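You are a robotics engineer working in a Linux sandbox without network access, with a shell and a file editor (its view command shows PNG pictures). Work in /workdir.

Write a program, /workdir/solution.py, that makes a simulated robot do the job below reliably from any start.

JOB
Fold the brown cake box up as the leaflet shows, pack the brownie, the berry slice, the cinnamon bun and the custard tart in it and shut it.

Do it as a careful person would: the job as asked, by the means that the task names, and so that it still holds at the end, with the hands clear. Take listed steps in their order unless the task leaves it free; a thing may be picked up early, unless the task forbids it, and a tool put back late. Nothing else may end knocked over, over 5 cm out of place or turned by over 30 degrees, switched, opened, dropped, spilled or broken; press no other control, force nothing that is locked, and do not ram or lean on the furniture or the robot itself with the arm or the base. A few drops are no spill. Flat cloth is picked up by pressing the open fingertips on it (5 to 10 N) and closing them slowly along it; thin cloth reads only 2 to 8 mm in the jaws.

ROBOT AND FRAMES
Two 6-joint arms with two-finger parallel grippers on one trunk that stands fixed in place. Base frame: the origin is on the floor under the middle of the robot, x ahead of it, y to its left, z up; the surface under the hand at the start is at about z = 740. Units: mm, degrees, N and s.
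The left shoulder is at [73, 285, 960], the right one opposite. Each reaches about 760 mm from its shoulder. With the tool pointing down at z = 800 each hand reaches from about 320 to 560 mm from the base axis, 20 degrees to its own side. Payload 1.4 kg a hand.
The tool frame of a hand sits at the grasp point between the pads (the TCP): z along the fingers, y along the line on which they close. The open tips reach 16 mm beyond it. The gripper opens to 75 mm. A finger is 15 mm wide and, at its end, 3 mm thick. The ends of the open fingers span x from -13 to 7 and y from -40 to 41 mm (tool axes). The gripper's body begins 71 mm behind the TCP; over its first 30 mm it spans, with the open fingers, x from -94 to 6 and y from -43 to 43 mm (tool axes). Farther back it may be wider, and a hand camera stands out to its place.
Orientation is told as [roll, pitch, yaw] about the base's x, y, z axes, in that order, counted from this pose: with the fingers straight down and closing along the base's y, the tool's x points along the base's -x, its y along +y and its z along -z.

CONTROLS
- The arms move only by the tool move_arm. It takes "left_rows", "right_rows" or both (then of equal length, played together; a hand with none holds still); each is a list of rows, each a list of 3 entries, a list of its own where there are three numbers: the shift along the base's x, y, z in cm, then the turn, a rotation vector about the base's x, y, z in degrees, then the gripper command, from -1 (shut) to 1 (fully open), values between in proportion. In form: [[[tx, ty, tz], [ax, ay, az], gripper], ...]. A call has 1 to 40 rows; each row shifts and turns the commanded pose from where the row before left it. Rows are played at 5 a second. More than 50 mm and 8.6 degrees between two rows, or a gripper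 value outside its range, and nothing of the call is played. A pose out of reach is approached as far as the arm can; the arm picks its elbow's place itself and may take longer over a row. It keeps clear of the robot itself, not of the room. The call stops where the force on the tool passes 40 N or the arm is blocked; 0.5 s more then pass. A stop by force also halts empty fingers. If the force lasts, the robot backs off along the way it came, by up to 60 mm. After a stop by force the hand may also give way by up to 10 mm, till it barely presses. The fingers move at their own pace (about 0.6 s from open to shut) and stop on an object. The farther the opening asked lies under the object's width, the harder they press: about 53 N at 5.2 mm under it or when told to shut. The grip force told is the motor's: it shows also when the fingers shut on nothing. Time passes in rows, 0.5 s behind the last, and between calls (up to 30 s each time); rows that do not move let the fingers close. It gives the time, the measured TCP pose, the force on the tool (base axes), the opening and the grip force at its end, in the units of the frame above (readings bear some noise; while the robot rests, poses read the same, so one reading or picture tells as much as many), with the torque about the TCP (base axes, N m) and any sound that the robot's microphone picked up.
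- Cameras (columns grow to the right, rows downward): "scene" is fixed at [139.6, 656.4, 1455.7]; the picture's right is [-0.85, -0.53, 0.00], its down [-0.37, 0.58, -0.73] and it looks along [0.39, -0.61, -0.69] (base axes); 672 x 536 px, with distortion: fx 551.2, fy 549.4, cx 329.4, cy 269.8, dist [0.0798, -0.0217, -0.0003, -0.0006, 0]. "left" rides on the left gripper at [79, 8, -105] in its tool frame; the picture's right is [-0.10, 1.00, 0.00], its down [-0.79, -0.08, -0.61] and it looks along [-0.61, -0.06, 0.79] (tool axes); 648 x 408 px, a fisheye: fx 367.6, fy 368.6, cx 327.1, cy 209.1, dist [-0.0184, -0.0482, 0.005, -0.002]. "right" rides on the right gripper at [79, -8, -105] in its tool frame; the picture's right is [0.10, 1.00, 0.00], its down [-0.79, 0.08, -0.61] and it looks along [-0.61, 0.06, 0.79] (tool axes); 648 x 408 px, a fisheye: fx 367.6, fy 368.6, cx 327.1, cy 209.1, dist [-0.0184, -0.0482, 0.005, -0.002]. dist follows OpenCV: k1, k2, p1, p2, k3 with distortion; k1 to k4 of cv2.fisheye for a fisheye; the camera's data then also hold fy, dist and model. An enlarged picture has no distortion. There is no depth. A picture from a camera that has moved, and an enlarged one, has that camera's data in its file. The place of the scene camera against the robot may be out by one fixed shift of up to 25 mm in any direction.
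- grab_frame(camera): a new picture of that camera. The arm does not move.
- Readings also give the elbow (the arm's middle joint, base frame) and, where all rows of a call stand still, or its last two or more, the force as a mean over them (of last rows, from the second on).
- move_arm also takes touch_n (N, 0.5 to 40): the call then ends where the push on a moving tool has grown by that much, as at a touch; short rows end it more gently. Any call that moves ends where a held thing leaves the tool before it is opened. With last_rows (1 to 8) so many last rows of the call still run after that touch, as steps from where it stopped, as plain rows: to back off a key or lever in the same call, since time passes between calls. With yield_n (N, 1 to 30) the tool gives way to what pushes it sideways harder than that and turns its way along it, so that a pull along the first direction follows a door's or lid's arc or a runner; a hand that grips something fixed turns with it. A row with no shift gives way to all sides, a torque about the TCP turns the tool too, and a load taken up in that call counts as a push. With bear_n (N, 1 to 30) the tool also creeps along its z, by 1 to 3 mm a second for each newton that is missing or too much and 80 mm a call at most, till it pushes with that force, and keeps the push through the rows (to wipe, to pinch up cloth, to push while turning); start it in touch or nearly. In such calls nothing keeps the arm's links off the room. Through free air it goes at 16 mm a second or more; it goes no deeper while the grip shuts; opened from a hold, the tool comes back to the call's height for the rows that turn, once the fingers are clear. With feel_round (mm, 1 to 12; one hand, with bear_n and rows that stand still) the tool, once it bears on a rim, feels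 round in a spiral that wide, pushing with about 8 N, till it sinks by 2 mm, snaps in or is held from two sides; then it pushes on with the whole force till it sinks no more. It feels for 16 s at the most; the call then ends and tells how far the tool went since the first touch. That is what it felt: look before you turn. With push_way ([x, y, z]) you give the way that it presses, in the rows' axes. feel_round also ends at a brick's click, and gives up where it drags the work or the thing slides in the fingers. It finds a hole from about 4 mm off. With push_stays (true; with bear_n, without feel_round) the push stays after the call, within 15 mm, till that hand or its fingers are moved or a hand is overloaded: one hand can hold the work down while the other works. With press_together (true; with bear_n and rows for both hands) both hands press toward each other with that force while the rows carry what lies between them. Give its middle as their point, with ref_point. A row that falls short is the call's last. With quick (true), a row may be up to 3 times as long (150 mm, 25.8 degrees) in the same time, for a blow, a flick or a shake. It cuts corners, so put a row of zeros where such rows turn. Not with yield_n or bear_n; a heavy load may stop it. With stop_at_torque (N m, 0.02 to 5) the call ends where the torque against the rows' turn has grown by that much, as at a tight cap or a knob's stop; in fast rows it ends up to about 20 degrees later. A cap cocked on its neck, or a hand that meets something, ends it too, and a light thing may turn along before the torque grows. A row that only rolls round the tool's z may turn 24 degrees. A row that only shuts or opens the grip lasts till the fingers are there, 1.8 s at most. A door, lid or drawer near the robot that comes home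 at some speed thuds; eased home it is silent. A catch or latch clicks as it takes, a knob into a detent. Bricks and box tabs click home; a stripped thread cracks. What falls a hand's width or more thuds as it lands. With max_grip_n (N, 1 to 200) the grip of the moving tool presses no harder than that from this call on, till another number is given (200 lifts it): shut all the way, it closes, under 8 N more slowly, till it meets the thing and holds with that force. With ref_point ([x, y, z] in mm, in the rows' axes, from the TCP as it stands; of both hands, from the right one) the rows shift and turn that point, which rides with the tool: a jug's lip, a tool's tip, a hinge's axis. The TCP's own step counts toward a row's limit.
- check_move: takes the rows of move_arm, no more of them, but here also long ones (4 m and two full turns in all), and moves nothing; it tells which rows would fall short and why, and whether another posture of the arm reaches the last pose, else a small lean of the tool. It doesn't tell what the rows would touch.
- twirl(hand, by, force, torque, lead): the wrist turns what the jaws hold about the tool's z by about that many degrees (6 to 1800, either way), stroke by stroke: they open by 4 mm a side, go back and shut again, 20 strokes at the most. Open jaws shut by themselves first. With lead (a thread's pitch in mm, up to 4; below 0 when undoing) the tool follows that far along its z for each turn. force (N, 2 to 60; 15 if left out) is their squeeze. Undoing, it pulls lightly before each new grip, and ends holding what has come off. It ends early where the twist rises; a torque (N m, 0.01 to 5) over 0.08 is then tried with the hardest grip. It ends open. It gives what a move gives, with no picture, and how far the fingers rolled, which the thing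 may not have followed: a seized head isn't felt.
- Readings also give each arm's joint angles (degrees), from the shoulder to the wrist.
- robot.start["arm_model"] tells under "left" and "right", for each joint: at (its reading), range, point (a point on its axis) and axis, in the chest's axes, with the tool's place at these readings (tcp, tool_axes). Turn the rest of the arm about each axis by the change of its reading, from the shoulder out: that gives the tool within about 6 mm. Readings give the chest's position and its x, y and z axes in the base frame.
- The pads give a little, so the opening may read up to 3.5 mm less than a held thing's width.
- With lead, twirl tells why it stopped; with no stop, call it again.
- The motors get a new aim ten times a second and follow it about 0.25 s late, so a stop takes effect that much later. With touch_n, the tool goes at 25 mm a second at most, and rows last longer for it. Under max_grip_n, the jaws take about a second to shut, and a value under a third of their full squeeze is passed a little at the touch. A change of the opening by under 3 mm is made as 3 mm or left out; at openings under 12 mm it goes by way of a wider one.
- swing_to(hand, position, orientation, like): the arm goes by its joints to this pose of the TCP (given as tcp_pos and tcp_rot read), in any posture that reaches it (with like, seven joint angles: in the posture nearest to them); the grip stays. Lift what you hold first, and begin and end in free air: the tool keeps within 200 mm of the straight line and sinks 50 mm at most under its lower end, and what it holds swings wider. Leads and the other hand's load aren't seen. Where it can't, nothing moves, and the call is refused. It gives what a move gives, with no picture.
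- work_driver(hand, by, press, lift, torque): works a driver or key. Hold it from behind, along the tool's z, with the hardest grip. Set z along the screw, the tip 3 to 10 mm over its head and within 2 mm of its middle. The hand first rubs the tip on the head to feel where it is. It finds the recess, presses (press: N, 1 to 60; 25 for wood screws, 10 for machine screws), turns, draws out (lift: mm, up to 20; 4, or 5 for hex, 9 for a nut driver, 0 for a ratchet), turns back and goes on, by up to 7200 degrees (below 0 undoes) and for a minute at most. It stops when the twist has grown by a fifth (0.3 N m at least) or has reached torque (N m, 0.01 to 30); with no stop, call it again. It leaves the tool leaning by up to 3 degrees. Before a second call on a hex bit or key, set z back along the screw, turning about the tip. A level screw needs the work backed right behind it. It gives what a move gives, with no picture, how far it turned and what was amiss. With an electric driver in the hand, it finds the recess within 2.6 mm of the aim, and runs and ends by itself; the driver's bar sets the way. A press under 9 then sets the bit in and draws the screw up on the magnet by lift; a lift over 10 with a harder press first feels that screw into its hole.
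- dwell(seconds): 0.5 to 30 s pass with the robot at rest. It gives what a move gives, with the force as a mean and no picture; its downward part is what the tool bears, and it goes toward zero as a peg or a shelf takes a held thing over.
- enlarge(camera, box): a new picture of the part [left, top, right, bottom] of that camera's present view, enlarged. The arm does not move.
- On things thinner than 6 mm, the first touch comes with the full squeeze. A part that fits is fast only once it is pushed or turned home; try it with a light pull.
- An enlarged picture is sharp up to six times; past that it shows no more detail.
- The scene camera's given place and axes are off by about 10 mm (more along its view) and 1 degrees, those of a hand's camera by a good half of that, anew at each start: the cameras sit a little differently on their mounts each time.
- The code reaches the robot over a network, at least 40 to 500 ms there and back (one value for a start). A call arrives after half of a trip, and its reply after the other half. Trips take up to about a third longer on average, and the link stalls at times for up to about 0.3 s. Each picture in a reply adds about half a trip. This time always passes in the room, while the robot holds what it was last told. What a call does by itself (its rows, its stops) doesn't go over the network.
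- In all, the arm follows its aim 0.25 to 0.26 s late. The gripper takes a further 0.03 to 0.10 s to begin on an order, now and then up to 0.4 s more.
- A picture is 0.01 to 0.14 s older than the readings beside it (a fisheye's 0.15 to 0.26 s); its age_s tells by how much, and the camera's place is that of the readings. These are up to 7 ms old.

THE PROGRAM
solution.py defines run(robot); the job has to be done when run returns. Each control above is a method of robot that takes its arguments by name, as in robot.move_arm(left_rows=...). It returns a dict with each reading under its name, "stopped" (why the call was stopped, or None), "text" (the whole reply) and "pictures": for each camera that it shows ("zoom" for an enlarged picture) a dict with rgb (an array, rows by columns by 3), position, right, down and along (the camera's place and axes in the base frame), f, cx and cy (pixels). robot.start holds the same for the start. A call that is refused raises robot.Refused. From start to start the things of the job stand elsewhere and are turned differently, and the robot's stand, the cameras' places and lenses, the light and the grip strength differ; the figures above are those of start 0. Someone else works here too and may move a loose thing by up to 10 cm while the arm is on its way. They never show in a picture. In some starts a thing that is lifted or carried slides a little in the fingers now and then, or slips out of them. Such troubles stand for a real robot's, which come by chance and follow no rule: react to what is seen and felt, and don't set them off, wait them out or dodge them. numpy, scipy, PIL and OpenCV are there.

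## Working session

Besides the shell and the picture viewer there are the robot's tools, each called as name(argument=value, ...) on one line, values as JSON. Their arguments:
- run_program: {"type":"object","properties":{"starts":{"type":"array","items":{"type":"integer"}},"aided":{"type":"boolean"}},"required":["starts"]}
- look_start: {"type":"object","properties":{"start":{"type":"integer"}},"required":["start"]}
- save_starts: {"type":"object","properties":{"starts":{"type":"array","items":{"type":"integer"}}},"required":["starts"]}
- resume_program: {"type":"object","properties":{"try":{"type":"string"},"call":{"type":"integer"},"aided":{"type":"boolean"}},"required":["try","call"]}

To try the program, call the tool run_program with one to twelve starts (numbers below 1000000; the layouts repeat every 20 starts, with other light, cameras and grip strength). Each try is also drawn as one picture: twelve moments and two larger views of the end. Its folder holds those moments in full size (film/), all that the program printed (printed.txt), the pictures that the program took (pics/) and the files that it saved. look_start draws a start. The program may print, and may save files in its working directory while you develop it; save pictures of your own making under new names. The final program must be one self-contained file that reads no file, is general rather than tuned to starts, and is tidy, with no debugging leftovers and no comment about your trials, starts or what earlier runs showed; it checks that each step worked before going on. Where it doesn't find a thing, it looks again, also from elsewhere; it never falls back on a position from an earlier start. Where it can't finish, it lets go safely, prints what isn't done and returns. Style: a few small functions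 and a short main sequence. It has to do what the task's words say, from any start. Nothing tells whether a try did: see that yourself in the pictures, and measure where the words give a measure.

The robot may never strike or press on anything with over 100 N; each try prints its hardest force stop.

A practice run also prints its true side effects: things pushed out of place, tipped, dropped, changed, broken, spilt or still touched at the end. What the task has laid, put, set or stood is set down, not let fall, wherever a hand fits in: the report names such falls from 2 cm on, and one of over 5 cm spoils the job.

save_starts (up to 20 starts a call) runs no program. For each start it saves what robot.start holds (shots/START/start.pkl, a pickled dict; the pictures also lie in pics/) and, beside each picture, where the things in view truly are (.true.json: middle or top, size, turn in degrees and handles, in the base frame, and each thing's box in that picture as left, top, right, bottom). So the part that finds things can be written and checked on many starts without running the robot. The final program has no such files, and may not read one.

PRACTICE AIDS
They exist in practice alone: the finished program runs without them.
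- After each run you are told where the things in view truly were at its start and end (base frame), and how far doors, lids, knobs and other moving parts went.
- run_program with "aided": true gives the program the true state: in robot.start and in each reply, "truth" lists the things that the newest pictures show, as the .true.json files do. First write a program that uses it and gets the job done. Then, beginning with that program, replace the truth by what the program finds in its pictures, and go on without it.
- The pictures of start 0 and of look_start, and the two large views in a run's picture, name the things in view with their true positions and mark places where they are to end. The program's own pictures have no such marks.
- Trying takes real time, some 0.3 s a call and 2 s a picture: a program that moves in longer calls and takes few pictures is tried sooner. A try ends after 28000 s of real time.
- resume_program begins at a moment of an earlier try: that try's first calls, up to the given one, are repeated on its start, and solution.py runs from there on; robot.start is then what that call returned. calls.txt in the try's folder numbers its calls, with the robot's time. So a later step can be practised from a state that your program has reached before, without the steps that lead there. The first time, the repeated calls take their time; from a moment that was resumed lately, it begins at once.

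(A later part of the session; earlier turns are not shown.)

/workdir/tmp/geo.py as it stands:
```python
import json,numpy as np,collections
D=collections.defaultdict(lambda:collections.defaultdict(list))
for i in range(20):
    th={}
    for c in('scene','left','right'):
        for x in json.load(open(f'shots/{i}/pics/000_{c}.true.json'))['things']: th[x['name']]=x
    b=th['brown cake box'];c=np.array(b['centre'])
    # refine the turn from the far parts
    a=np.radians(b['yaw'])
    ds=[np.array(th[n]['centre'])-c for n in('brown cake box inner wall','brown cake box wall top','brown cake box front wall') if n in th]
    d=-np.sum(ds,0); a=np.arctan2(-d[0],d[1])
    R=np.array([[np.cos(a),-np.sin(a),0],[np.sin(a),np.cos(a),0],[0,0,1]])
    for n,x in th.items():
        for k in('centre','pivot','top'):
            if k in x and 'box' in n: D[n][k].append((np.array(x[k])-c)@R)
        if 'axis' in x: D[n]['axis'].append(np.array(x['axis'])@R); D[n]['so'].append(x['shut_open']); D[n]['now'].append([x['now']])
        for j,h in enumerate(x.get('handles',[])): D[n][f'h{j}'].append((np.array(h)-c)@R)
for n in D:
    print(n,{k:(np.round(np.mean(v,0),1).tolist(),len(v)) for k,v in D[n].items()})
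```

```bash
cd /workdir/d2; cat geo.py arm.py blank.py
```

```text
import re

import cv2
import numpy as np
from scipy.spatial.transform import Rotation

X, Y, Z = np.eye(3)
DOWN = np.diag([-1.0, 1.0, -1.0])
inv = np.linalg.inv


def unit(v):
    return np.asarray(v, float) / (np.linalg.norm(v, axis=-1, keepdims=True) + 1e-12)


def pose(p=(0, 0, 0), R=np.eye(3)):
    T = np.eye(4)
    T[:3, :3], T[:3, 3] = R, p
    return T


def rot(axis, deg):
    return cv2.Rodrigues(unit(axis) * np.radians(deg))[0]


def hinge(at, axis, deg):
    """The motion that turns things about a line."""
    R = rot(axis, deg)
    return pose(np.asarray(at, float) - R @ at, R)


def twist(x):
    """The small motion given by a shift (mm) and a rotation vector (degrees)."""
    return pose(x[:3], cv2.Rodrigues(np.radians(x[3:6]))[0])


def untwist(T):
    return np.r_[T[:3, 3], Rotation.from_matrix(T[:3, :3]).as_rotvec(degrees=True)]


def apply(T, P):
    return np.asarray(P, float) @ T[:3, :3].T + T[:3, 3]


def camera_pose(pic):
    return pose(pic['position'], np.column_stack([pic['right'], pic['down'], pic['along']]))


def project(pic, P):
    """Pixels of points given in the camera's axes."""
    k, r = pic['dist'], np.hypot(P[..., 0], P[..., 1]) + 1e-9
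    if pic['model'] == 'fisheye':
        t = np.minimum(np.arctan2(r, P[..., 2]), 1.3)
        d = t * (1 + k[0] * t**2 + k[1] * t**4 + k[2] * t**6 + k[3] * t**8)
    else:
        t = r / np.maximum(P[..., 2], r / 1.3)
        d = t * (1 + k[0] * t**2 + k[1] * t**4 + k[4] * t**6)
    return P[..., :2] * (d / r)[..., None] * [pic['f'], pic['fy']] + [pic['cx'], pic['cy']]


def rays(pic, uv):
    """Unit rays, in the camera's axes, through these pixels."""
    t = np.linspace(0, 1.28 if pic['model'] == 'fisheye' else 0.9, 300)
    reach = (project(pic, np.c_[np.sin(t), 0 * t, np.cos(t)])[:, 0] - pic['cx']) / pic['f']
    xy = (np.asarray(uv, float) - [pic['cx'], pic['cy']]) / [pic['f'], pic['fy']]
    r = np.linalg.norm(xy, axis=-1, keepdims=True) + 1e-9
    a = np.interp(r, np.maximum.accumulate(reach), t)
    return np.concatenate([xy / r * np.sin(a), np.cos(a)], -1)


def sample(img, uv):
    uv = np.asarray(uv, np.float32)
    flat = uv.reshape(len(uv), -1, 2)
    out = cv2.remap(img, flat[..., 0], flat[..., 1], cv2.INTER_LINEAR, borderMode=cv2.BORDER_REPLICATE)
    return out.reshape(uv.shape[:-1] + img.shape[2:])


def along(line, step):
    """Evenly spaced points on a polyline, and its direction at each."""
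    pts, ways = [], []
    for a, b in zip(line[:-1], line[1:]):
        n = max(1, round(np.linalg.norm(b - a) / step))
        pts += [a + (b - a) * (i + 0.5) / n for i in range(n)]
        ways += [unit(b - a)] * n
    return np.array(pts), np.array(ways)


def image_normals(pic, P, ways):
    uv = project(pic, P)
    t = project(pic, P + 0.1 * ways) - uv
    return uv, t[:, ::-1] * [1, -1] / (np.linalg.norm(t, axis=1, keepdims=True) + 1e-12)


def best_step(response, s):
    """Place and height of the peak in each row, where nearer peaks count for more."""
    i = np.argmax((response * (1 - 0.4 * np.abs(s) / s[-1]))[:, 1:-1], axis=1) + 1
    a, b, c = (response[np.arange(len(i)), i + k] for k in (-1, 0, 1))
    return s[i] + np.clip((a - c) / np.minimum(2 * (a - 2 * b + c), -1e-6), -1, 1), b


# ---------------------------------------------------------------- the arms

SIDE = {'left': 1, 'right': -1}
OTHER = {'left': 'right', 'right': 'left'}
LOW, HIGH = np.array([-148, -88, 2, -88, 2, -118.0]), np.array([173, 118, 175, 88, 178, 118.0])
STIFFNESS = np.array([4000, 6000, 6000, 350, 330, 200.0])  # N mm a degree
UPPER, FORE, CRANK, WRIST = 264.0, 245.0, 60.0, 74.0
TCP = np.array([44.0, 0, 166.3])


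def chain(hand, q):
    """The tool's pose, and a point and the axis of each joint."""
    s, q = SIDE[hand], np.radians(q)
    e = np.array([np.cos(q[0]), -s * np.sin(q[0]), 0])
    n, foot = np.array([-e[1], e[0], 0]), np.array([60.0, 300.0 * s, 960.0])
    upper, fore, crank, d, up = (np.sin(a) * e + np.cos(a) * Z for a in (q[1], q[1] + q[2], q[1] + q[2] - np.pi / 2, q[1:4].sum(), q[1:4].sum() - np.pi / 2))
    shoulder = foot + 20 * e
    elbow = shoulder + UPPER * upper
    wrist = elbow + FORE * fore + CRANK * crank
    centre, b = wrist + WRIST * d, s * (q[4] - np.pi / 2)
    z = np.cos(b) * d + np.sin(b) * n
    y0 = np.cos(b) * n - np.sin(b) * d
    y, x = np.cos(q[5]) * y0 - s * np.sin(q[5]) * up, -np.cos(q[5]) * up - s * np.sin(q[5]) * y0
    R = np.column_stack([x, y, z])
    return pose(centre + R @ TCP, R), np.array([foot, shoulder, elbow, wrist, centre, centre]), np.array([-s * Z, n, n, n, s * up, -s * z])


def fk(hand, q):
    return chain(hand, q)[0]


def ik(hand, T):
    """The joint angles for a pose of the tool; NaN where it is out of reach."""
    s, R = SIDE[hand], T[:3, :3]
    w = T[:3, 3] - R @ TCP - [60, 300 * s, 960]
    turn = np.arctan2(w[1], w[0])
    e, n = np.array([np.cos(turn), np.sin(turn), 0]), np.array([-np.sin(turn), np.cos(turn), 0])
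    pitch, b = np.arctan2(-R[2, 2], R[:, 2] @ e), np.arcsin(np.clip(R[:, 2] @ n, -1, 1))
    pitch += 2 * np.pi * (pitch < -2)
    d, up = np.cos(pitch) * e - np.sin(pitch) * Z, np.sin(pitch) * e + np.cos(pitch) * Z
    r, h = (w - WRIST * d) @ e - 20, w[2] - WRIST * d[2]
    far, fore = np.hypot(r, h), np.hypot(FORE, CRANK)
    if not 30 < far < UPPER + fore - 1:
        return np.full(6, np.nan)
    a1 = np.arctan2(h, r) + np.arccos((UPPER**2 + far**2 - fore**2) / (2 * UPPER * far))
    a2 = np.arctan2(h - UPPER * np.sin(a1), r - UPPER * np.cos(a1)) - np.arctan2(CRANK, FORE)
    roll = np.arctan2(R[:, 1] @ up, R[:, 1] @ (np.cos(b) * n - np.sin(b) * d))
    return np.degrees([-s * turn, np.pi / 2 - a1, a1 - a2, pitch + a2, np.pi / 2 + s * b, -s * roll])


def torques(hand, q, force, at):
    """Joint torques (N mm) for a force at a point of the tool."""
    T, points, axes = chain(hand, q)
    return np.cross(axes, apply(T, at) - points) @ force


def hand_balls(hand, width):
    """Balls (x, y, z, radius) that cover the gripper, in the tool's frame."""
    finger = np.array([[0, 1.5, 12, 5], [-6, 2.5, 0, 9], [-8, 4, -18, 12], [-6, 9, -40, 14], [-30, 7, -38, 13], [-8, 11, -60, 16], [-38, 10, -60, 15], [-70, 8, -64, 14]])
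    half = np.vstack([finger + [0, width / 2, 0, 0], [[x, 28, -88, 24] for x in (-12, -45, -78)]])
    middle = [[-44, 0, z, 33] for z in (-115, -145, -170)] + [[-88, 0, -115, 22], [79, 8 * SIDE[hand], -108, 22], [45, 0, -125, 12], [12, 0, -135, 12]]
    return np.vstack([half, half * [1, -1, 1, 1], middle])


def balls(hand, q, width):
    """Balls that cover the gripper and the arm, in the base frame."""
    T, (_, shoulder, elbow, wrist, centre, _), axes = chain(hand, q)
    b, up = hand_balls(hand, width), SIDE[hand] * axes[4]
    b[:, :3] = apply(T, b[:, :3])
    links = [centre + 45 * up, (centre + wrist) / 2 + 25 * up, *np.linspace(wrist, elbow, 6), *np.linspace(elbow, shoulder, 5)[1:4]]
    return np.vstack([b, np.c_[links, [36, 34, 40] + [42] * 8]])


def gap(a, b):
    return (np.linalg.norm(a[:, None, :3] - b[None, :, :3], axis=2) - a[:, None, 3] - b[None, :, 3]).min()


def chest_gap(b):
    beyond = np.maximum(0, np.maximum([-100, -440, 780] - b[:-3, :3], b[:-3, :3] - [160, 440, 838]))
    return (np.linalg.norm(beyond, axis=1) - b[:-3, 3]).min()


def margin(q):
    """Degrees to the nearest end of a joint's range."""
    return np.nan_to_num(np.minimum(q - LOW, HIGH - q).min(), nan=-99)


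# ---------------------------------------------------------------- the box
# The box's frame lies on the table under the middle of its floor: x toward the right side, y toward the lid.

CARD = 3.0


def blank_panels():
    """name: (parent, a point of the crease, the crease's axis, outline) on the flat blank."""
    def both(*half):
        return list(half) + [(-u, v) for u, v in half[::-1]]

    panels = {'floor': (None, None, None, both((86.5, -91.5), (86.5, 91.5))),
              'front': ('floor', (0, -91.5), -X, both((87.9, -142.5), (87.9, -91.5))),
              'rim': ('front', (0, -142.5), -X, both((83.7, -149.5), (83.7, -142.5))),
              'inner': ('rim', (0, -149.5), -X, both((80.9, -197.1), (83.5, -149.5))),
              'back': ('floor', (0, 91.5), X, both((86.6, 91.5), (86.6, 142.8))),
              'lid': ('back', (0, 142.8), X, both((82.8, 142.8), (82.8, 315.8))),
              'tuck': ('lid', (0, 315.8), X, both((77.3, 315.8), (65.9, 358.5)))}
    ear = [(90, 88.3), (135.8, 88.3), (135.8, 127.3), (125.4, 147), (90, 147)]
    wing = [(82.3, 148.9), (91.7, 151), (100.7, 156.6), (108.6, 166.7), (125.5, 196.6), (125.5, 292.4), (82.3, 309.1)]
    for s in (-1, 1):
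        def mirror(outline, t=1):
            return [(s * u, t * v) for u, v in outline][::s * t]

        side = mirror([(86.5, -88.3), (137.7, -88.3), (137.7, 88.3), (86.5, 88.3)])
        panels['side', s] = ('floor', (s * 86.5, 0), -s * Y, side)
        panels['ear', s, -1] = (('side', s), (0, -88.3), -X, mirror(ear, -1))
        panels['ear', s, 1] = (('side', s), (0, 88.3), X, mirror(ear))
        panels['wing', s] = ('lid', (s * 82.3, 0), -s * Y, mirror(wing))
        panels['tab', s] = ('inner', (0, -197.1), -X, mirror([(32.1, -199.9), (63.3, -199.9), (64.8, -197.1), (30.2, -197.1)]))
    return panels


PANELS = blank_panels()


def folded(angles):
    """For each panel the motion that takes it from the flat blank to its place at these crease angles."""
    places = {}
    for name, (parent, at, axis, _) in PANELS.items():
        places[name] = places[parent] @ hinge([*at, CARD / 2], axis, angles.get(name, 0)) if parent else np.eye(4)
    return places


def panel_shape(outline):
    """A panel's bounding planes, and points and directions along its edges."""
    o = np.array(outline + outline[:1], float)
    out = np.array([unit([b[1] - a[1], a[0] - b[0], 0]) for a, b in zip(o, o[1:])])
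    planes = np.vstack([np.c_[out, -(out[:, :2] * o[:-1]).sum(1)], [[0, 0, 1, -CARD]], [[0, 0, -1, 0]] * (9 - len(o))])
    edges = [along(np.c_[o, np.full(len(o), z)], 7) for z in (0, CARD)]
    return planes, np.vstack([e[0] for e in edges]), np.vstack([e[1] for e in edges])


SHAPES = {name: panel_shape(panel[3]) for name, panel in PANELS.items()}
EDGE_OWNER = np.concatenate([[i] * len(shape[1]) for i, shape in enumerate(SHAPES.values())])
EDGE_POINTS, EDGE_WAYS = (np.vstack([shape[k] for shape in SHAPES.values()]) for k in (1, 2))


def cast(places, directions):
    """Distance to the first card that each ray from the origin meets, and that card's normal."""
    planes = np.array([SHAPES[name][0] @ inv(T) for name, T in places.items()], np.float32)
    slope = np.einsum('nk,pfk->npf', directions.astype(np.float32), planes[..., :3])
    t = -planes[..., 3] / np.where(np.abs(slope) < 1e-9, 1e-9, slope)
    entries = np.where(slope < 0, t, -np.inf)
    near = entries.max(2)
    near[(near > np.where(slope < 0, np.inf, t).min(2)) | (near < 0)] = np.inf
    n, first = np.arange(len(near)), near.argmin(1)
    return near[n, first], planes[first, entries[n, first].argmax(1), :3]


def edge_points(places, which=slice(None)):
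    T = np.array(list(places.values()))[EDGE_OWNER[which]]
    return np.einsum('nij,nj->ni', T[:, :3, :3], EDGE_POINTS[which]) + T[:, :3, 3], np.einsum('nij,nj->ni', T[:, :3, :3], EDGE_WAYS[which])


def family(name):
    """A panel and all that hang on it."""
    return [name] + [n for child, panel in PANELS.items() if panel[0] == name for n in family(child)]


def owned_by(names):
    return np.isin(EDGE_OWNER, [list(PANELS).index(name) for name in names])


def visible_edges(pic, places):
    """The edge points that show in a picture: index, pixel, normal, and whether they lie on the box's outline."""
    P, ways = edge_points(places)
    uv, n = image_normals(pic, P, ways)
    rows, cols = pic['rgb'].shape[:2]
    i = np.flatnonzero((uv > 3).all(1) & (uv < [cols - 4, rows - 4]).all(1) & (P[:, 2] > 0.35 * np.linalg.norm(P, axis=1)))
    i = i[pic['clear'][uv[i, 1].astype(int), uv[i, 0].astype(int)]]
    far = np.linalg.norm(P[i], axis=1)
    i = i[cast(places, P[i] / far[:, None])[0] > far - 0.7]
    if not len(i):
        return i, uv[i], n[i], i > 0
    (da, na), (db, nb) = (cast(places, rays(pic, uv[i] + s * n[i])) for s in (0.7, -0.7))
    wide = [np.isinf(cast(places, rays(pic, uv[i] + s * n[i]))[0]) for s in (4, -4)]
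    outline = (np.isinf(da) & wide[0] & np.isfinite(db)) | (np.isinf(db) & wide[1] & np.isfinite(da))
    n[i[np.isinf(db)]] *= -1
    inside = np.isfinite(da + db) & ~wide[0] & ~wide[1] & (np.abs(np.minimum(da, 1e6) - np.minimum(db, 1e6)) > 8)
    keep = outline | inside
    return i[keep], uv[i[keep]], n[i[keep]], outline[keep]
```

```bash
cd /workdir/d2; cat eye.py belief.py rig.py
```

```text
# ---------------------------------------------------------------- seeing

FINGER = [np.array([[6, 22.3, -46], [6.3, 17.8, -36], [5.3, 7.75, -9], [6.4, 2.8, 14]]), np.array([[6.5, 2, 15.3], [6.5, 0.8, 15.3]]),
          np.array([[4.5, 0, 16], [-5, 0, 16], [-18, 0.1, 2], [-37.3, 1.3, -20]])]


def prepare(pic):
    """Adds a picture's brightness and its brownness."""
    rgb = cv2.GaussianBlur(pic['rgb'].astype(np.float32), (0, 0), 0.8)
    pic['grey'], pic['brown'] = rgb.mean(2), rgb[..., 0] - rgb[..., 2]
    pic['clear'] = np.ones(rgb.shape[:2], bool)
    return pic


def finger_outline(width):
    parts = [along(line, step) for line, step in zip(FINGER, (3, 0.3, 2.5))]
    P, ways = np.vstack([p[0] for p in parts]) + [0, width / 2, 0], np.vstack([p[1] for p in parts])
    return np.vstack([P, P * [1, -1, 1]]), np.vstack([-ways, ways * [1, -1, 1]])


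def solve(residuals, x, information, rounds=2, soft=1.0):
    """Robust Gauss-Newton steps on residuals(x), with x expected near zero; gives x and its information."""
    for _ in range(rounds):
        r = residuals(x)
        J = np.column_stack([(residuals(x + d) - r) * 100 for d in np.eye(len(x)) / 100])
        step = np.zeros(len(x))
        for _ in range(6):
            w = 1 / (1 + ((r + J @ step) / soft)**2)
            H = J.T * w @ J * GRAIN / soft**2 + information
            step = -np.linalg.solve(H, J.T @ (w * r) * GRAIN / soft**2 + information @ x)
        x = x + step
    return x, H


GRAIN = 0.3


def camera_in_hand(pic, mount, width):
    """Where the camera truly sits in the tool's frame, from the fingers' outline; and the share of it that was found."""
    P, ways = finger_outline(width)

    def seen(x):
        T = inv(mount @ twist(x))
        return image_normals(pic, apply(T, P), ways @ T[:3, :3].T)

    n = seen(np.zeros(6))[1]
    shifts = np.stack(np.meshgrid(*[np.arange(-21, 22, 1.5)] * 3), -1).reshape(-1, 3)
    uv, light = project(pic, apply(inv(mount), P[::2]) - shifts[:, None]), np.log(cv2.GaussianBlur(pic['grey'], (0, 0), 1.5) + 10)
    contrast = np.clip(sample(light, uv + 3 * n[::2]) - sample(light, uv - 3 * n[::2]), -0.5, 0.5).sum(1)
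    x = np.r_[shifts[contrast.argmax()], 0, 0, 0]
    for reach in (6, 4, 3):
        (uv, n), s = seen(x), np.arange(-reach - 1, reach + 2.0)
        profile = sample(pic['grey'], uv[:, None] + s[:, None] * n[:, None])
        offset, height = best_step(profile[:, 2:] - profile[:, :-2], s[1:-1])
        goal, good = uv + offset[:, None] * n, height > 8
        x, _ = solve(lambda x: ((seen(x)[0] - goal) * n).sum(1)[good], x, np.diag(1 / np.array([8, 8, 8, 0.4, 0.4, 0.4])**2), soft=reach / 10)
    return mount @ twist(x), np.mean(good & (np.abs(((seen(x)[0] - goal) * n).sum(1)) < 0.7))


def hide_gripper(pic, mount, width):
    """Marks the part of a hand camera's picture that its own gripper covers."""
    covered = np.zeros(pic['grey'].shape, np.uint8)
    finger = np.vstack([FINGER[0], FINGER[2], [[-80, 0, -68], [7, 0, -72], [7, 25, -72], [7, 25, -58]]]) + [0, width / 2, 0]
    palm = np.array([[x, y, z] for x, z in ((9, -66), (9, -100), (-90, -70)) for y in np.linspace(-45, 45, 7)])
    for part in (finger, finger * [1, -1, 1], palm):
        cv2.fillConvexPoly(covered, cv2.convexHull(project(pic, apply(inv(mount), part)).astype(np.int32)), 1)
    pic['clear'] = cv2.dilate(covered, np.ones((7, 7), np.uint8)) == 0


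def find_edges(pic, places, reach, skip):
    """Looks across each of the box's expected edges for the real one: index, pixel found, normal; and how many were sought."""
    i, uv, n, outline = visible_edges(pic, places)
    use = (outline | (reach <= 12)) & ~owned_by(skip)[i]
    i, uv, n, outline = i[use], uv[use], n[use], outline[use]
    if not len(i):
        return i, uv, n, 0
    s = np.arange(-reach - 3, reach + 4.0)
    at = uv[:, None] + s[:, None] * n[:, None]
    grey, brown = (sum(sample(pic[k], at + d * n[:, None, ::-1] * [1, -1]) for d in (-1.5, 0, 1.5)) / 3 for k in ('grey', 'brown'))
    tint, before, after = brown / (grey + 10), slice(0, -6), slice(6, None)
    drop = (brown[:, 2:-4] - brown[:, 4:-2]) * (tint[:, before] > 0.25) * (tint[:, after] < 0.25) * (grey[:, after] > 0.5 * grey[:, before])
    change = np.abs(grey[:, 2:-4] - grey[:, 4:-2]) * (tint[:, before] > 0.25) * (tint[:, after] > 0.25)
    offset, height = best_step(np.where(outline[:, None], drop, change), s[3:-3])
    goal = uv + offset[:, None] * n
    good = (height > 5) & (sample(pic['clear'].astype(np.float32), goal)[:] > 0.9)
    return i[good], goal[good], n[good], len(i)


# ---------------------------------------------------------------- what is known

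CREASES = [name for name in PANELS if name != 'floor' and name[0] != 'tab']
SLACK = np.array([1.3, 1.3, 1.3, 0.3, 0.3, 0.3])
TABLE = 740.0


class Belief:
    """One Gaussian over the errors of the arms and the scene camera, the box's place and its crease angles."""

    def __init__(self):
        spreads = {'box': [150, 150, 4, 0.2, 0.2, 30], 'scene': [15, 15, 15, 1, 1, 1], **{name: [0.05] for name in CREASES}}
        for hand in SIDE:
            spreads[hand], spreads[hand, 'slack'] = [1, 1, 1, 2, 2, 2, 5, 5, 3], SLACK
        ends = np.cumsum([len(s) for s in spreads.values()])
        self.at = {name: np.arange(end - len(s), end) for (name, s), end in zip(spreads.items(), ends)}
        self.mean, self.cov = np.zeros(ends[-1]), np.diag(np.concatenate(list(spreads.values()))**2)
        self.mean[self.at['box'][:3]] = 380, 120, TABLE

    def box(self, m=None):
        return twist((self.mean if m is None else m)[self.at['box']])

    def angles(self, m=None):
        return {name: (self.mean if m is None else m)[self.at[name][0]] for name in CREASES}

    def spread(self, name):
        return np.sqrt(np.diag(self.cov)[self.at[name]])

    def error(self, hand, q):
        """The matrix that gives, from the mean, how far the tool truly lies from its reading at these joint angles."""
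        T, points, axes = chain(hand, q)
        A = np.zeros((6, len(self.mean)))
        shift = np.vstack([np.radians(np.cross(axes, T[:3, 3] - points)), np.eye(3)])
        A[:, self.at[hand]] = np.hstack([shift @ T[:3, :3], np.vstack([axes, np.zeros((3, 3))]) @ T[:3, :3]]).T
        A[:, self.at[hand, 'slack']] = np.eye(6)
        return A

    def loosen(self, name, spread, keep=1.0):
        i = self.at[name]
        self.mean[i] *= keep
        self.cov[i] *= keep
        self.cov[:, i] *= keep
        self.cov[i, i] += np.square(spread)

    def expect(self, crease, angle, spread):
        self.loosen(crease, spread, keep=0)
        self.mean[self.at[crease]] = angle

    def places(self, m, camera):
        T = inv(camera(m)) @ self.box(m)
        return {name: T @ place for name, place in folded(self.angles(m)).items()}

    def fit(self, pic, camera, start, reaches, skip=()):
        """Fits the box's edges to a picture; camera(mean) is its pose. Gives mean, covariance, edges matched and sought."""
        x, H = start - self.mean, inv(self.cov)
        for reach in reaches:
            i, goal, n, sought = find_edges(pic, self.places(self.mean + x, camera), reach, skip)

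            def residuals(x):
                return ((project(pic, edge_points(self.places(self.mean + x, camera), i)[0]) - goal) * n).sum(1)

            if len(i) < 10:
                return self.mean, self.cov, 0, max(sought, 1)
            x, H = solve(residuals, x, inv(self.cov), rounds=1, soft=max(reach / 5, 0.7))
        return self.mean + x, inv(H), int((np.abs(residuals(x)) < 1.2).sum()), sought

    def search(self, pic, camera, span):
        """The mean with the box shifted and turned to where its outline best parts brown from not brown."""
        places, view = self.places(self.mean, camera), inv(camera(self.mean))
        P, ways = edge_points(places, slice(None, None, 9))
        P = np.vstack([P + s * unit(np.cross(ways, P)) for s in (-11, 11)])
        card = np.isfinite(cast(places, unit(P))[0])
        P, weight = apply(inv(places['floor']), P), np.where(card, 1 / card.sum(), -0.7 / (~card).sum())
        tint = pic['brown'] / (pic['grey'] + 10)
        score = np.where(pic['clear'], np.where((tint > 0.25) & (tint < 0.9), 1, -1), 0).astype(np.float32)
        score = np.pad(cv2.GaussianBlur(score, (0, 0), 3), 1)
        shifts = np.stack(np.meshgrid(*[np.arange(-span, span + 1, 10.0)] * 2, [0]), -1).reshape(-1, 3)
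        best = (-np.inf, None)
        for turn in range(-48, 49, 4):
            m = self.mean.copy()
            m[self.at['box'][5]] += turn
            fits = sample(score, project(pic, apply(view, apply(self.box(m), P) + shifts[:, None])) + 1) @ weight
            m[self.at['box'][:3]] += shifts[fits.argmax()]
            best = max(best, (fits.max(), m), key=lambda b: b[0])
        return best[1]

    def scan(self, pic, camera, mean, crease, angles):
        """Of these angles of a crease, the one that best explains what is brown and how it is shaded."""
        options = [self.places(np.where(np.arange(len(mean)) == self.at[crease][0], a, mean), camera) for a in angles]
        uv = np.vstack([project(pic, edge_points(places, owned_by(family(crease)))[0]) for places in options[::3]])
        swept = cv2.fillConvexPoly(np.zeros(pic['grey'].shape, np.uint8), cv2.convexHull(uv.astype(np.int32)), 1)
        rows, cols = np.nonzero(cv2.dilate(swept, np.ones((9, 9), np.uint8)) & pic['clear'])
        if len(rows) < 200:
            return mean[self.at[crease][0]]
        rows, cols = np.random.default_rng(0).permutation(np.c_[rows, cols])[:2500].T
        sight, light = rays(pic, np.c_[cols, rows]), np.log(pic['grey'][rows, cols] + 10)
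        brown, costs = pic['brown'][rows, cols] > 0.25 * (pic['grey'][rows, cols] + 10), []
        for places in options:
            far, normal = cast(places, sight)
            card, face = np.isfinite(far), np.round(normal @ [5, 11, 17])
            shades = [light[card & brown & (face == f)] for f in np.unique(face[card & brown])]
            costs.append((card != brown).sum() + sum(np.minimum(np.abs(s - np.median(s)), 0.4).sum() * 2 for s in shades))
        return angles[np.argmin(costs)]


# ---------------------------------------------------------------- the robot

TIP = np.array([0, 0, 16.0])


class Trouble(Exception):
    """A step did not work."""


class Rig:
    """The robot, moved by where its hands truly are."""

    def __init__(self, robot):
        self.robot, self.last, self.belief = robot, robot.start, Belief()
        self.command = {hand: self.reading(hand) for hand in SIDE}
        self.opening = {hand: 75.0 for hand in SIDE}
        self.told = {hand: inv(self.reading(hand)) @ camera_pose(robot.start['pictures'][hand]) for hand in SIDE}
        self.mount, self.looked_from = {}, dict(self.command)

    def reading(self, hand):
        return pose(self.last[hand + '_tcp_pos'], Rotation.from_euler('xyz', self.last[hand + '_tcp_rot'], degrees=True).as_matrix() @ DOWN)

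    def joints(self, hand):
        return np.delete(np.array(self.last[hand + '_joint angles'], float), 2)

    def width(self, hand):
        return min(75.0, self.last[hand + '_width'])

    def tool(self, hand):
        """Where the tool truly is."""
        return self.reading(hand) @ twist(self.belief.error(hand, self.joints(hand)) @ self.belief.mean)

    def joints_for(self, hand, T):
        q = ik(hand, T)
        for _ in range(2):
            if np.isnan(q[0]):
                raise Trouble(f'the {hand} hand cannot reach {T[:3, 3].round()}')
            q = ik(hand, T @ inv(twist(self.belief.error(hand, q) @ self.belief.mean)))
        if np.isnan(q[0]):
            raise Trouble(f'the {hand} hand cannot reach {T[:3, 3].round()}')
        return q

    def aim(self, hand, T, force=None, at=TIP):
        """The pose to command so that the soft arm comes to T, pushing with that force at that point of the tool."""
        q = self.joints_for(hand, T)
        return fk(hand, q if force is None else q + torques(hand, q, force, at) / STIFFNESS)

    def steps(self, hand, way, step, turn):
        """Divides a list of (commanded pose, opening) into rows' worth."""
        steps, last = [], self.command[hand]
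        for T, opening in way:
            shift, spin = T[:3, 3] - last[:3, 3], untwist(T @ inv(last))[3:]
            n = int(max(np.linalg.norm(shift) / step, np.linalg.norm(spin) / turn)) + 1
            steps += [(pose(last[:3, 3] + shift * i / n, twist(np.r_[0, 0, 0, spin * i / n])[:3, :3] @ last[:3, :3]), opening) for i in range(1, n + 1)]
            last = T
        return steps

    def row(self, hand, T, opening):
        shift, spin = T[:3, 3] - self.command[hand][:3, 3], untwist(T @ inv(self.command[hand]))[3:]
        self.command[hand], self.opening[hand] = T, opening
        return [(shift / 10).tolist(), spin.tolist(), float(np.clip(opening / 37.5 - 1, -1, 1))]

    def play(self, ways, step=40, turn=8, wait=0, **options):
        """Moves one hand or both along their ways; false if that was stopped."""
        while ways:
            steps = {hand: self.steps(hand, way, step, turn) for hand, way in ways.items()}
            count = max(map(len, steps.values())) + wait
            steps = {hand: s + s[-1:] * (count - len(s)) for hand, s in steps.items()}
            self.last = self.robot.move_arm(**{hand + '_rows': [self.row(hand, *s) for s in steps[hand][:40]] for hand in steps}, **options)
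            note(self, ways)
            played, stopped = 40, self.last['stopped']
            if stopped:
                self.command.update({hand: self.reading(hand) for hand in ways})
                if 'left the tool' not in str(stopped):
                    return False
                played = int(re.search(r'stopped in row (\d+)', self.last['text'])[1]) - 1
            ways, wait = {hand: s[played:] for hand, s in steps.items() if s[played:]}, 0
        return True

    def go(self, hand, T, opening=None, force=None, at=TIP, **options):
        return self.play({hand: [(self.aim(hand, T, force, at), self.opening[hand] if opening is None else opening)]}, **options)

    def grip(self, hand, opening, **options):
        return self.play({hand: [(self.command[hand], opening)]}, **options)

    def settle(self, hand, T, within=0.8):
        """Takes up what the joints' friction leaves of a move through free air."""
        for _ in range(4):
            if np.linalg.norm(apply(self.tool(hand), TIP) - apply(T, TIP)) < within:
                break
            q = ik(hand, self.command[hand]) + self.joints_for(hand, T) - ik(hand, self.reading(hand))
            if np.isnan(q[0]) or not self.play({hand: [(fk(hand, q), self.opening[hand])]}):
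                break

    def swing(self, hand, T, opening=None):
        """Goes to a pose by turning all joints evenly."""
        q0, q1 = self.joints(hand), self.joints_for(hand, T)
        n = int(np.abs((q1 - q0) / [4.5, 4.5, 5, 7, 7, 7]).max()) + 1
        return self.play({hand: [(fk(hand, q0 + (q1 - q0) * (i + 1) / n), self.opening[hand] if opening is None else opening) for i in range(n)]}, step=48, turn=8.4)

    def picture(self, name):
        """A new picture, and the function that gives its camera's true pose from the belief's mean."""
        self.last = {**self.last, **self.robot.grab_frame(camera=name)}
        pic = prepare(self.last['pictures'][name])
        if name == 'scene':
            return pic, lambda m: camera_pose(pic) @ twist(m[self.belief.at['scene']])
        if name not in self.mount:
            self.mount[name], share = camera_in_hand(pic, self.told[name], self.width(name))
        hide_gripper(pic, self.mount[name], self.width(name))
        read, error = camera_pose(pic) @ inv(self.told[name]), self.belief.error(name, self.joints(name))
        moved = untwist(inv(self.looked_from[name]) @ read)
        keep = 0.9 * np.exp(-np.linalg.norm(moved / [150, 150, 150, 40, 40, 40]))
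        self.belief.loosen((name, 'slack'), SLACK * np.sqrt(1 - keep**2), keep)
        self.looked_from[name] = read
        return pic, lambda m: read @ twist(error @ m) @ self.mount[name]

    def look(self, name, shifted=2.0, span=0, skip=(), crease=None, angles=range(0, 125, 4)):
        """Brings the belief up to date with a picture of the box, which may have shifted, and have one crease at a new angle."""
        pic, camera = self.picture(name)
        belief = self.belief
        belief.loosen('box', np.array([1, 1, 0, 0, 0, 0.4]) * shifted)
        start = belief.search(pic, camera, span) if span else belief.mean
        reaches = (40, 25, 12, 6, 3) if span or shifted > 4 else (20, 12, 6, 3)
        if crease:
            start, reaches = belief.fit(pic, camera, start, reaches, family(crease))[0].copy(), (10, 6, 3)
            start[belief.at[crease]] = angle = belief.scan(pic, camera, start, crease, angles)
            belief.expect(crease, angle, 5)
        mean, cov, matched, sought = belief.fit(pic, camera, start, reaches, skip)
        good = matched > 25 and matched > 0.5 * sought
        if good:
            belief.mean, belief.cov = mean, cov
        noted(self, name, pic, camera, mean, matched, sought)
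        return good
```

```bash
cd /workdir/d2; cat lib2.py lib3.py
```

```text
# ---------------------------------------------------------------- tracks

def tool_pose(tips, way, camera):
    """The tool with the middle of its fingertips at a point, pointing this way, its camera toward that side."""
    z = unit(way)
    x = unit(camera - np.dot(camera, z) * z)
    return pose(np.asarray(tips, float) - 16 * z, np.column_stack([x, np.cross(z, x), z]))


def back(T, by):
    return T @ pose(-by * Z)


def room(hand, track, things):
    """The least room, in mm, that the arm has at these (pose, opening); a degree of a joint counts as 3."""
    least = np.inf
    for T, width in track:
        q = ik(hand, T)
        if margin(q) < 0:
            return -99 + margin(q)
        b = balls(hand, q, width)
        body = b[b[:, 3] > 12]
        least = min(least, 3 * margin(q), 2 * (q[2] - 30), chest_gap(b), gap(b, things), (body[:, 2] - body[:, 3]).min() - TABLE + 10)
    return least


def swept(hand, track, spare=35):
    return np.vstack([balls(hand, ik(hand, T), width) for T, width in track]) + [0, 0, 0, spare]


def roll_track(box, angles, name, grasp, most, rest):
    """Comes to a flap, pinches it, turns it about its crease and back to where it will rest, and lets go."""
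    def at(angle):
        return box @ folded({**angles, name: angle})[name] @ grasp

    start = angles[name]
    come = [(back(at(start), 70), 64), (at(start), 64)]
    turn = [(at(a), 0) for a in [*np.linspace(start, most, 13), most, *np.linspace(most, rest, 6)]]
    return come, turn, [(at(rest), 26), (back(at(rest), 70), 26)]


def ear_tracks(box, angles, s, t, most=140):
    for side in (87, 80):
        for lean in (0, 15, -15, 30):
            for c in (-1, 1):
                grasp = tool_pose([s * 120, t * (127 + 3 * c), 1.5], rot(Z, s * t * lean) @ (-s * X), c * t * Y)
                yield (side, lean, c), roll_track(box, {**angles, ('side', s): side}, ('ear', s, t), grasp, most, 88)


def obstacles(rig, but=()):
    """Balls on what stands about, and on the box's raised panels but those named."""
    P = apply(rig.belief.box(), edge_points(folded(rig.belief.angles()))[0])
    P = P[(P[:, 2] > TABLE + 9) & ~owned_by(but)][::2]
    return np.vstack([np.c_[P, np.zeros(len(P))], [[0, 0, 0, 0]]])


def roomiest(hand, options, things, enough=40):
    """Of these (key, parts of a track), the first with enough room, or else that with the most."""
    best = (-np.inf, None)
    for key, parts in options:
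        best = max(best, (room(hand, [k for part in parts for k in part[::3] + part[-1:]], things), key, parts), key=lambda b: b[0])
        if best[0] > enough:
            break
    print('  plan', hand, 'room %.0f' % best[0], best[1])
    if best[0] < 0:
        raise Trouble('no room')
    return best[1:]


def follow(rig, hand, track, force=None, **options):
    if not rig.play({hand: [(rig.aim(hand, T, force), width) for T, width in track]}, **options):
        raise Trouble('stopped')


def rise(rig, hand, height=130):
    T = rig.tool(hand)
    if T[2, 3] < TABLE + height - 20:
        rig.go(hand, pose(Z * (TABLE + height - T[2, 3])) @ T, step=30, max_grip_n=200)


def arrive(rig, hand, T, width):
    """Swings the hand over to a pose, by way of poses high above the box."""
    rise(rig, hand)
    rig.swing(hand, pose(Z * max(0, TABLE + 130 - T[2, 3])) @ T, width)
    follow(rig, hand, [(T, width)], step=25)
    rig.command[hand] = rig.reading(hand)


def park(rig, hand):
    rise(rig, hand)
    rig.swing(hand, pose([330, 430 * SIDE[hand], 930], DOWN))


def pin_tracks(hand, box, spots):
    for lean in (15, 30, 45):
        for spot in spots:
            p = apply(box, [*spot, CARD])
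            out = unit((p - [60, 300 * SIDE[hand], 0]) * [1, 1, 0])
            for turn in (0, 35, -35):
                for roll in (0, 45, -45, 90, -90):
                    T = tool_pose(p + 3 * Z, rot(Z, turn) @ rot(np.cross(out, Z), lean) @ -Z, rot(Z, turn + roll) @ -out)
                    yield (lean, spot, turn, roll), [[(pose(70 * Z) @ T, 0), (T, 0)]]


def push(rig, hand):
    return -np.array(rig.last[hand + '_ft_force'])


def pin(rig, hand, spots, things, force=14):
    """Holds the box down with shut fingers on one of these spots."""
    (high, low), = roomiest(hand, pin_tracks(hand, rig.belief.box(), spots), things)[1]
    arrive(rig, hand, *high)
    follow(rig, hand, [(pose(8 * Z) @ low[0], 0)], step=20)
    rig.settle(hand, pose(8 * Z) @ low[0], 2)
    for _ in range(8):
        pressed = -push(rig, hand)[2]
        if pressed > force - 4:
            break
        rig.go(hand, pose(Z * (rig.tool(hand) - low[0])[2, 3]) @ low[0], force=-min(force, pressed + 10) * Z, step=8)
    print('  pin', apply(inv(rig.belief.box()) @ rig.tool(hand), TIP), push(rig, hand))


def tell(rig, hand, what=''):
    r = rig.last
    print('  ' + what, apply(inv(rig.belief.box()) @ rig.tool(hand), TIP).round(), 'w%.1f/%.0f' % (r[hand + '_width'], r[hand + '_gripper_force']), 'F', (push(rig, hand) @ rig.belief.box()[:3, :3]).round(), tstr())


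def fold_ear(rig, s, t, most=140, press=0):
    name = ('ear', s, t)
    things = obstacles(rig, family(('side', s)))
    key, parts = roomiest('left', ear_tracks(rig.belief.box(), rig.belief.angles(), s, t, most), things, 50)
    arrive(rig, 'left', *parts[0][0])
    rig.look('left', shifted=5)
    come, turn, go = dict(ear_tracks(rig.belief.box(), rig.belief.angles(), s, t, most))[key]
    follow(rig, 'left', come, step=20)
    rig.grip('left', 0, max_grip_n=25, wait=8)
    follow(rig, 'left', turn[:14], -press * Z, step=12, turn=6); tell(rig, 'left', 'most')
    follow(rig, 'left', turn[14:], step=12, turn=8)
    rig.grip('left', go[0][1], max_grip_n=200, wait=2)
    follow(rig, 'left', go, step=20)
    rig.belief.loosen(('side', s), 4)
    rig.belief.expect(name, 85, 10)
    rig.look('left', shifted=10)
    print(bstr(rig.belief), tstr())


def between(A, B, count):
    """Poses from A to B, both lying flat."""
    turn = untwist(B @ inv(A))[5]
    return [pose(A[:3, 3] + f * (B - A)[:3, 3], rot(Z, f * turn) @ A[:3, :3]) for f in np.linspace(0, 1, count)]


def carry_tracks(box, angles, goal, tip=0):
    for lean in (0, 20, -20):
        for s in (s for s in (-1, 1) if angles['side', s] > 55):
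            for v in (25, -25):
                for c in (-1, 1):
                    grasp = folded({('side', s): 86})['side', s] @ tool_pose([s * 112, v, 1.5], rot(Z, lean) @ (-s * X), c * Y)
                    way = [(B @ grasp, 0) for B in between(box, goal, 10)]
                    yield (lean, s, v, c), ([(pose(70 * Z) @ way[0][0], 64), (way[0][0], 64)], way, [(way[-1][0], 40), (pose(70 * Z) @ way[-1][0], 40)],
                                            [(goal @ hinge([0, -91.5, 0], X, a) @ grasp, 0) for a in np.linspace(0, tip, 8)])


def carry(rig, x, y, yaw, tip=0):
    belief = rig.belief
    goal = pose([x, y, belief.box()[2, 3]], rot(Z, yaw))
    key, parts = roomiest('left', carry_tracks(belief.box(), belief.angles(), goal, tip), obstacles(rig, PANELS))
    arrive(rig, 'left', *parts[0][0])
    rig.look('left', shifted=5)
    come, way, go, arc = dict(carry_tracks(belief.box(), belief.angles(), goal, tip))[key]
    follow(rig, 'left', come, step=20)
    rig.grip('left', 0, max_grip_n=30, wait=8); tell(rig, 'left', 'pinch')
    follow(rig, 'left', way, -1.5 * Z, step=15, turn=3, wait=1)
    if tip:
        rig.grip('left', 0, max_grip_n=200, wait=1)
        for part in (arc, arc[::-1]):
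            follow(rig, 'left', part, -4 * Z, step=15, turn=4); tell(rig, 'left', 'tip')
    rig.grip('left', go[0][1], max_grip_n=200, wait=2)
    follow(rig, 'left', go, step=20)
    belief.mean[belief.at['box'][[0, 1, 5]]] = x, y, yaw
    rig.look('left', shifted=8)
    print('carried', bstr(rig.belief), tstr())


class Stance:
    """A hand's way of working in a frame that rides with the box: its fingers close along the frame's x, its camera
    lies toward c * y, and it leans toward the camera. Pad 1 is the one at larger x, pad -1 the other, 0 their middle."""

    def __init__(self, rig, hand, local, c, lean):
        self.rig, self.hand, self.local, self.c, self.lean = rig, hand, local, c, lean

    def frame(self):
        return self.rig.belief.box() @ self.local

    def corner(self, pad, width):
        return np.array([np.interp(self.lean, [-5, 5], [-5, 6.5]), self.c * pad * width / 2, 16])

    def pose(self, point, pad=0, width=0, tilt=0):
        """The tool's pose with that pad's tip at the point, the hand tilted toward smaller x."""
        R = rot(Y, -tilt) @ rot(X, -self.c * self.lean) @ np.column_stack([self.c * Y, self.c * X, -Z])
        return self.frame() @ pose(np.asarray(point, float) - R @ self.corner(pad, width), R)

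    def stop(self, point, pad=0, width=0, tilt=0, force=(0, 0, 0), opening=None):
        aim = self.rig.aim(self.hand, self.pose(point, pad, width, tilt), self.frame()[:3, :3] @ force, self.corner(pad, width))
        return aim, width if opening is None else opening

    def go(self, *stops, **options):
        return self.rig.play({self.hand: stops}, **options)

    def width(self):
        return self.rig.width(self.hand)

    def tip(self, pad=0, more=0):
        return apply(inv(self.frame()) @ self.rig.tool(self.hand), self.corner(pad, self.width() + more))

    def tilt(self):
        across = self.c * self.frame()[:3, :3].T @ self.rig.tool(self.hand)[:3, 1]
        return np.degrees(np.arcsin(across[2]))

    def push(self):
        return push(self.rig, self.hand) @ self.frame()[:3, :3]

    def share(self):
        """How much of the hand's push pad -1 bears, by the torque at the wrist."""
        R, last = self.rig.reading(self.hand)[:3, :3], self.rig.last
        force, moment = np.array(last[self.hand + '_ft_force']) @ R, 1000 * np.array(last[self.hand + '_moment']) @ R
        return 0.5 - self.c * (moment[0] + 16 * force[1]) / min(force[2], -5) / 78


def crease_frame(name, offset=0):
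    """A frame under a flat flap's crease, with x toward its free edge."""
    _, at, axis, _ = PANELS[name]
    return pose(np.array([*at, 0]) + offset * np.abs(axis), np.column_stack([np.cross(Z, axis), -axis, Z]))


def stances(rig, hand, name, offsets, leans, keys):
    for lean in leans:
        for offset in offsets:
            for c in (-1, 1):
                h = Stance(rig, hand, crease_frame(name, offset), c, lean)
                yield (offset, c, lean), [[(h.pose(*key), key[2])] for key in keys]


def choose(rig, hand, name, offsets, leans, keys, things):
    (offset, c, lean), _ = roomiest(hand, stances(rig, hand, name, offsets, leans, keys), things)
    return Stance(rig, hand, crease_frame(name, offset), c, lean)


PRESS, BIAS, GRIP = 24, 2, 12


def bite(h, name, inside, most):
    """One fingertip holds the card down inside a crease; the other pad takes the flap's edge, and the hand tilts."""
    h.go(h.stop([-inside, 0, 16], -1, 75, 0), h.stop([-inside, 0, 6], -1, 75, 0), step=15, max_grip_n=200)
    level, s = 0, ''
    for i in range(16):
        pressed = -h.push()[2]
        if pressed > PRESS - 6:
            s += '%.2f ' % h.share()
            if 0.55 < h.share() < 0.87:
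                break
            level += np.clip(4 * (0.7 - h.share()), -1.3, 1.3)
        h.go(h.stop([-inside, 0, h.tip(-1)[2]], -1, 75, level, -min(PRESS, pressed + 10) * Z), step=8)
    s += 'n%d lv%.1f F%.0f,%.0f t%.1f z%.1f ' % (i, level, *h.push()[::2], h.tilt(), h.tip(-1)[2])
    h.rig.grip(h.hand, 0, max_grip_n=GRIP, wait=4)
    s += 'w%.0f/%.0f sh%.1f a%.0f |' % (h.width(), h.rig.last[h.hand + '_gripper_force'], h.share(), tang(name))
    for tilts in ((level + 2, level + 4, 6, 12, 18, 24), (30, 36), (43, 50)):
        if h.width() > 1.2 and tilts[0] < most:
            at, level = h.tip(-1, 6), tilts[-1]
            h.go(*[h.stop(at, -1, h.width() + 6, tilt, (-BIAS, 0, -PRESS), 0) for tilt in tilts], step=30)
            s += ' %.0f(%.0f,%.0f;%.0f,%.0f)' % (tang(name), h.tip(-1)[0], h.width(), *h.push()[::2])
    held, at = h.width(), h.tip(-1, 6)
    widths = [held, *np.arange(held, 75, 8), 75, 75]
    h.go(*[h.stop(at, -1, w + 6, level, -4 * Z, lag) for w, lag in zip(widths[1:], widths)], h.stop(at + 10 * Z, -1, 81, min(level, 15), opening=75), step=20, max_grip_n=200)
    print(s, 'rest %.0f' % tang(name))
    return held


def lift_flap(rig, name, offsets, reach, most, done):
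    inside = 69 - reach
    keys = [([-inside - 10, 0, 95], -1, 75, 0), ([-inside, 0, 3], -1, 75, -3), ([-inside, 0, 3], -1, 55, most), ([-5, 0, 3], -1, 10, most)]
    h = choose(rig, 'left', name, offsets, (10, 20, 0, -10), keys, obstacles(rig))
    arrive(rig, 'left', h.pose(*keys[0]), 75)
    rig.look(h.hand, shifted=5)
    for _ in range(6):
        held = bite(h, name, inside, most)
        h.go(h.stop(*keys[0]), step=25)
        rig.look(h.hand, shifted=8, skip=family(name))
        if done(held):
            return
    raise Trouble('flap')


def roll_front(rig):
    keys = [([x, 0, z], -1, w, tilt) for x, z, w, tilt in (
        (128, 70, 0, -30), (122, 7, 0, -35), (92, 7, 0, -35), (70, 22, 0, -35), (45, 52, 0, -30), (12, 78, 0, -25), (-12, 80, 14, -25), (-30, 68, 36, -25),
        (-36, 54, 41, -18), (-34, 36, 37, -8), (-24, 22, 27, 0), (-11, 16, 14, 0))]
    h = choose(rig, 'right', 'front', (0, -20, -40), (0, 10, -10, 20, -20, 30), keys, obstacles(rig, [('ear', s, -1) for s in (-1, 1)] + family('front')))
    arm = swept('right', [(h.pose(*key), key[2]) for key in keys[5:]])
    pin(rig, 'left', [(u, 118) for u in (0, 40, -40)], np.vstack([obstacles(rig), arm]))
    arrive(rig, 'right', h.pose(*keys[0]), 0)
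    rig.look('right', shifted=5, skip=family('front'))
    for k in keys[1:]:
        ok = h.go(h.stop(*k), step=10, turn=4); tell(rig, 'right', '')
        if not ok:
            return
    rig.grip('right', 0, max_grip_n=30, wait=5); tell(rig, 'right', 'pinch')
    h.go(h.stop([-3, 0, 18], 0, 45), h.stop([-3, 0, 110], 0, 45), step=15, max_grip_n=200); tell(rig, 'right', 'free')
    for name in ('front', 'rim', 'inner', ('side', 1), ('side', -1), ('ear', 1, -1), ('ear', -1, -1)):
        rig.belief.expect(name, 90, 2)
    rig.look('right')


def reach_of(name):
    return {'side': 51.2, 'wing': 43.2, 'rim': 54.6, 'tuck': 42.7}[name if isinstance(name, str) else name[0]]


def lean_on(h, x, tilt, force):
    """Brings the inner fingertip down on the card until it presses with that force."""
    h.go(h.stop([x, 0, 16], -1, 75, tilt), h.stop([x, 0, 6], -1, 75, tilt), step=15, max_grip_n=200)
    for _ in range(8):
        pressed = -h.push()[2]
        if pressed > force - 6:
            break
        h.go(h.stop([x, 0, h.tip(-1)[2]], -1, 75, tilt, -min(force, pressed + 12) * Z), step=8)


def bite(h, name, angle, most):
    """One fingertip holds the card down inside a crease; the other pad takes the flap's edge, and the hand tilts."""
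    reach, flat = reach_of(name), angle < 7
    inside = min((71 if flat else 68) - reach * np.cos(np.radians(angle)), reach + 4)
    lean_on(h, -inside, -4.5 if flat else 1, PRESS)
    at = h.tip(-1)
    s = 'd%.0f(%.0f) F%.0f,%.0f t%.1f z%.1f ' % (inside, -at[0], *h.push()[::2], h.tilt(), at[2])
    if flat:
        h.go(*[h.stop(at, -1, max(75 - 2 * i, 69), -4.5 + 0.6 * i, -PRESS * Z, 0) for i in range(1, 11)], max_grip_n=GRIP)
    else:
        h.go(h.stop(at, -1, 69, 2, -PRESS * Z, 0), max_grip_n=GRIP, wait=4)
    s += 'w%.0f/%.0f a%.0f |' % (h.width(), h.rig.last[h.hand + '_gripper_force'], tang(name))
    for tilts in ((4, 8, 13, 18), (24, 30), (most,), (most,)):
        if h.width() > 1.2:
            at, level = h.tip(-1, 6), tilts[-1]
            h.go(*[h.stop(at, -1, h.width() + 6, tilt, (-BIAS, 0, -PRESS), 0) for tilt in tilts], step=30)
            s += ' %.0f(%.0f,%.0f;%.0f,%.0f)' % (tang(name), h.tip(-1)[0], h.width(), *h.push()[::2])
    held, at = h.width(), h.tip(-1, 6)
    widths = [held, *np.arange(held, 75, 8), 75, 75]
    h.go(*[h.stop(at, -1, w + 6, level, -4 * Z, lag) for w, lag in zip(widths[1:], widths)], h.stop(at + 10 * Z, -1, 81, min(level, 15), opening=75), step=20, max_grip_n=200)
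    print(s, 'rest %.0f' % tang(name), tstr())
    return held


def fold_flap(rig, name, offsets, goal, most=36):
    reach = reach_of(name)
    keys = [([reach - 80, 0, 95], -1, 75, 0), ([reach - 71, 0, 3], -1, 75, -4), ([reach - 71, 0, 3], -1, 55, most), ([-reach, 0, 3], -1, 10, most)]
    h = choose(rig, 'left', name, offsets, (10, 20, 0, -10), keys, obstacles(rig, family(name)))
    arrive(rig, 'left', h.pose(*keys[0]), 75)
    rig.look(h.hand, shifted=5, skip=family(name))
    for _ in range(7):
        if tang(name) > goal:
            return
        bite(h, name, np.nan_to_num(tang(name)), most)
        h.go(h.stop(*keys[0]), step=25)
        rig.command[h.hand] = rig.reading(h.hand)
        for n in family(name):
            if n in CREASES: rig.belief.expect(n, np.nan_to_num(tang(n)), 3)
        rig.look(h.hand, shifted=8)
```

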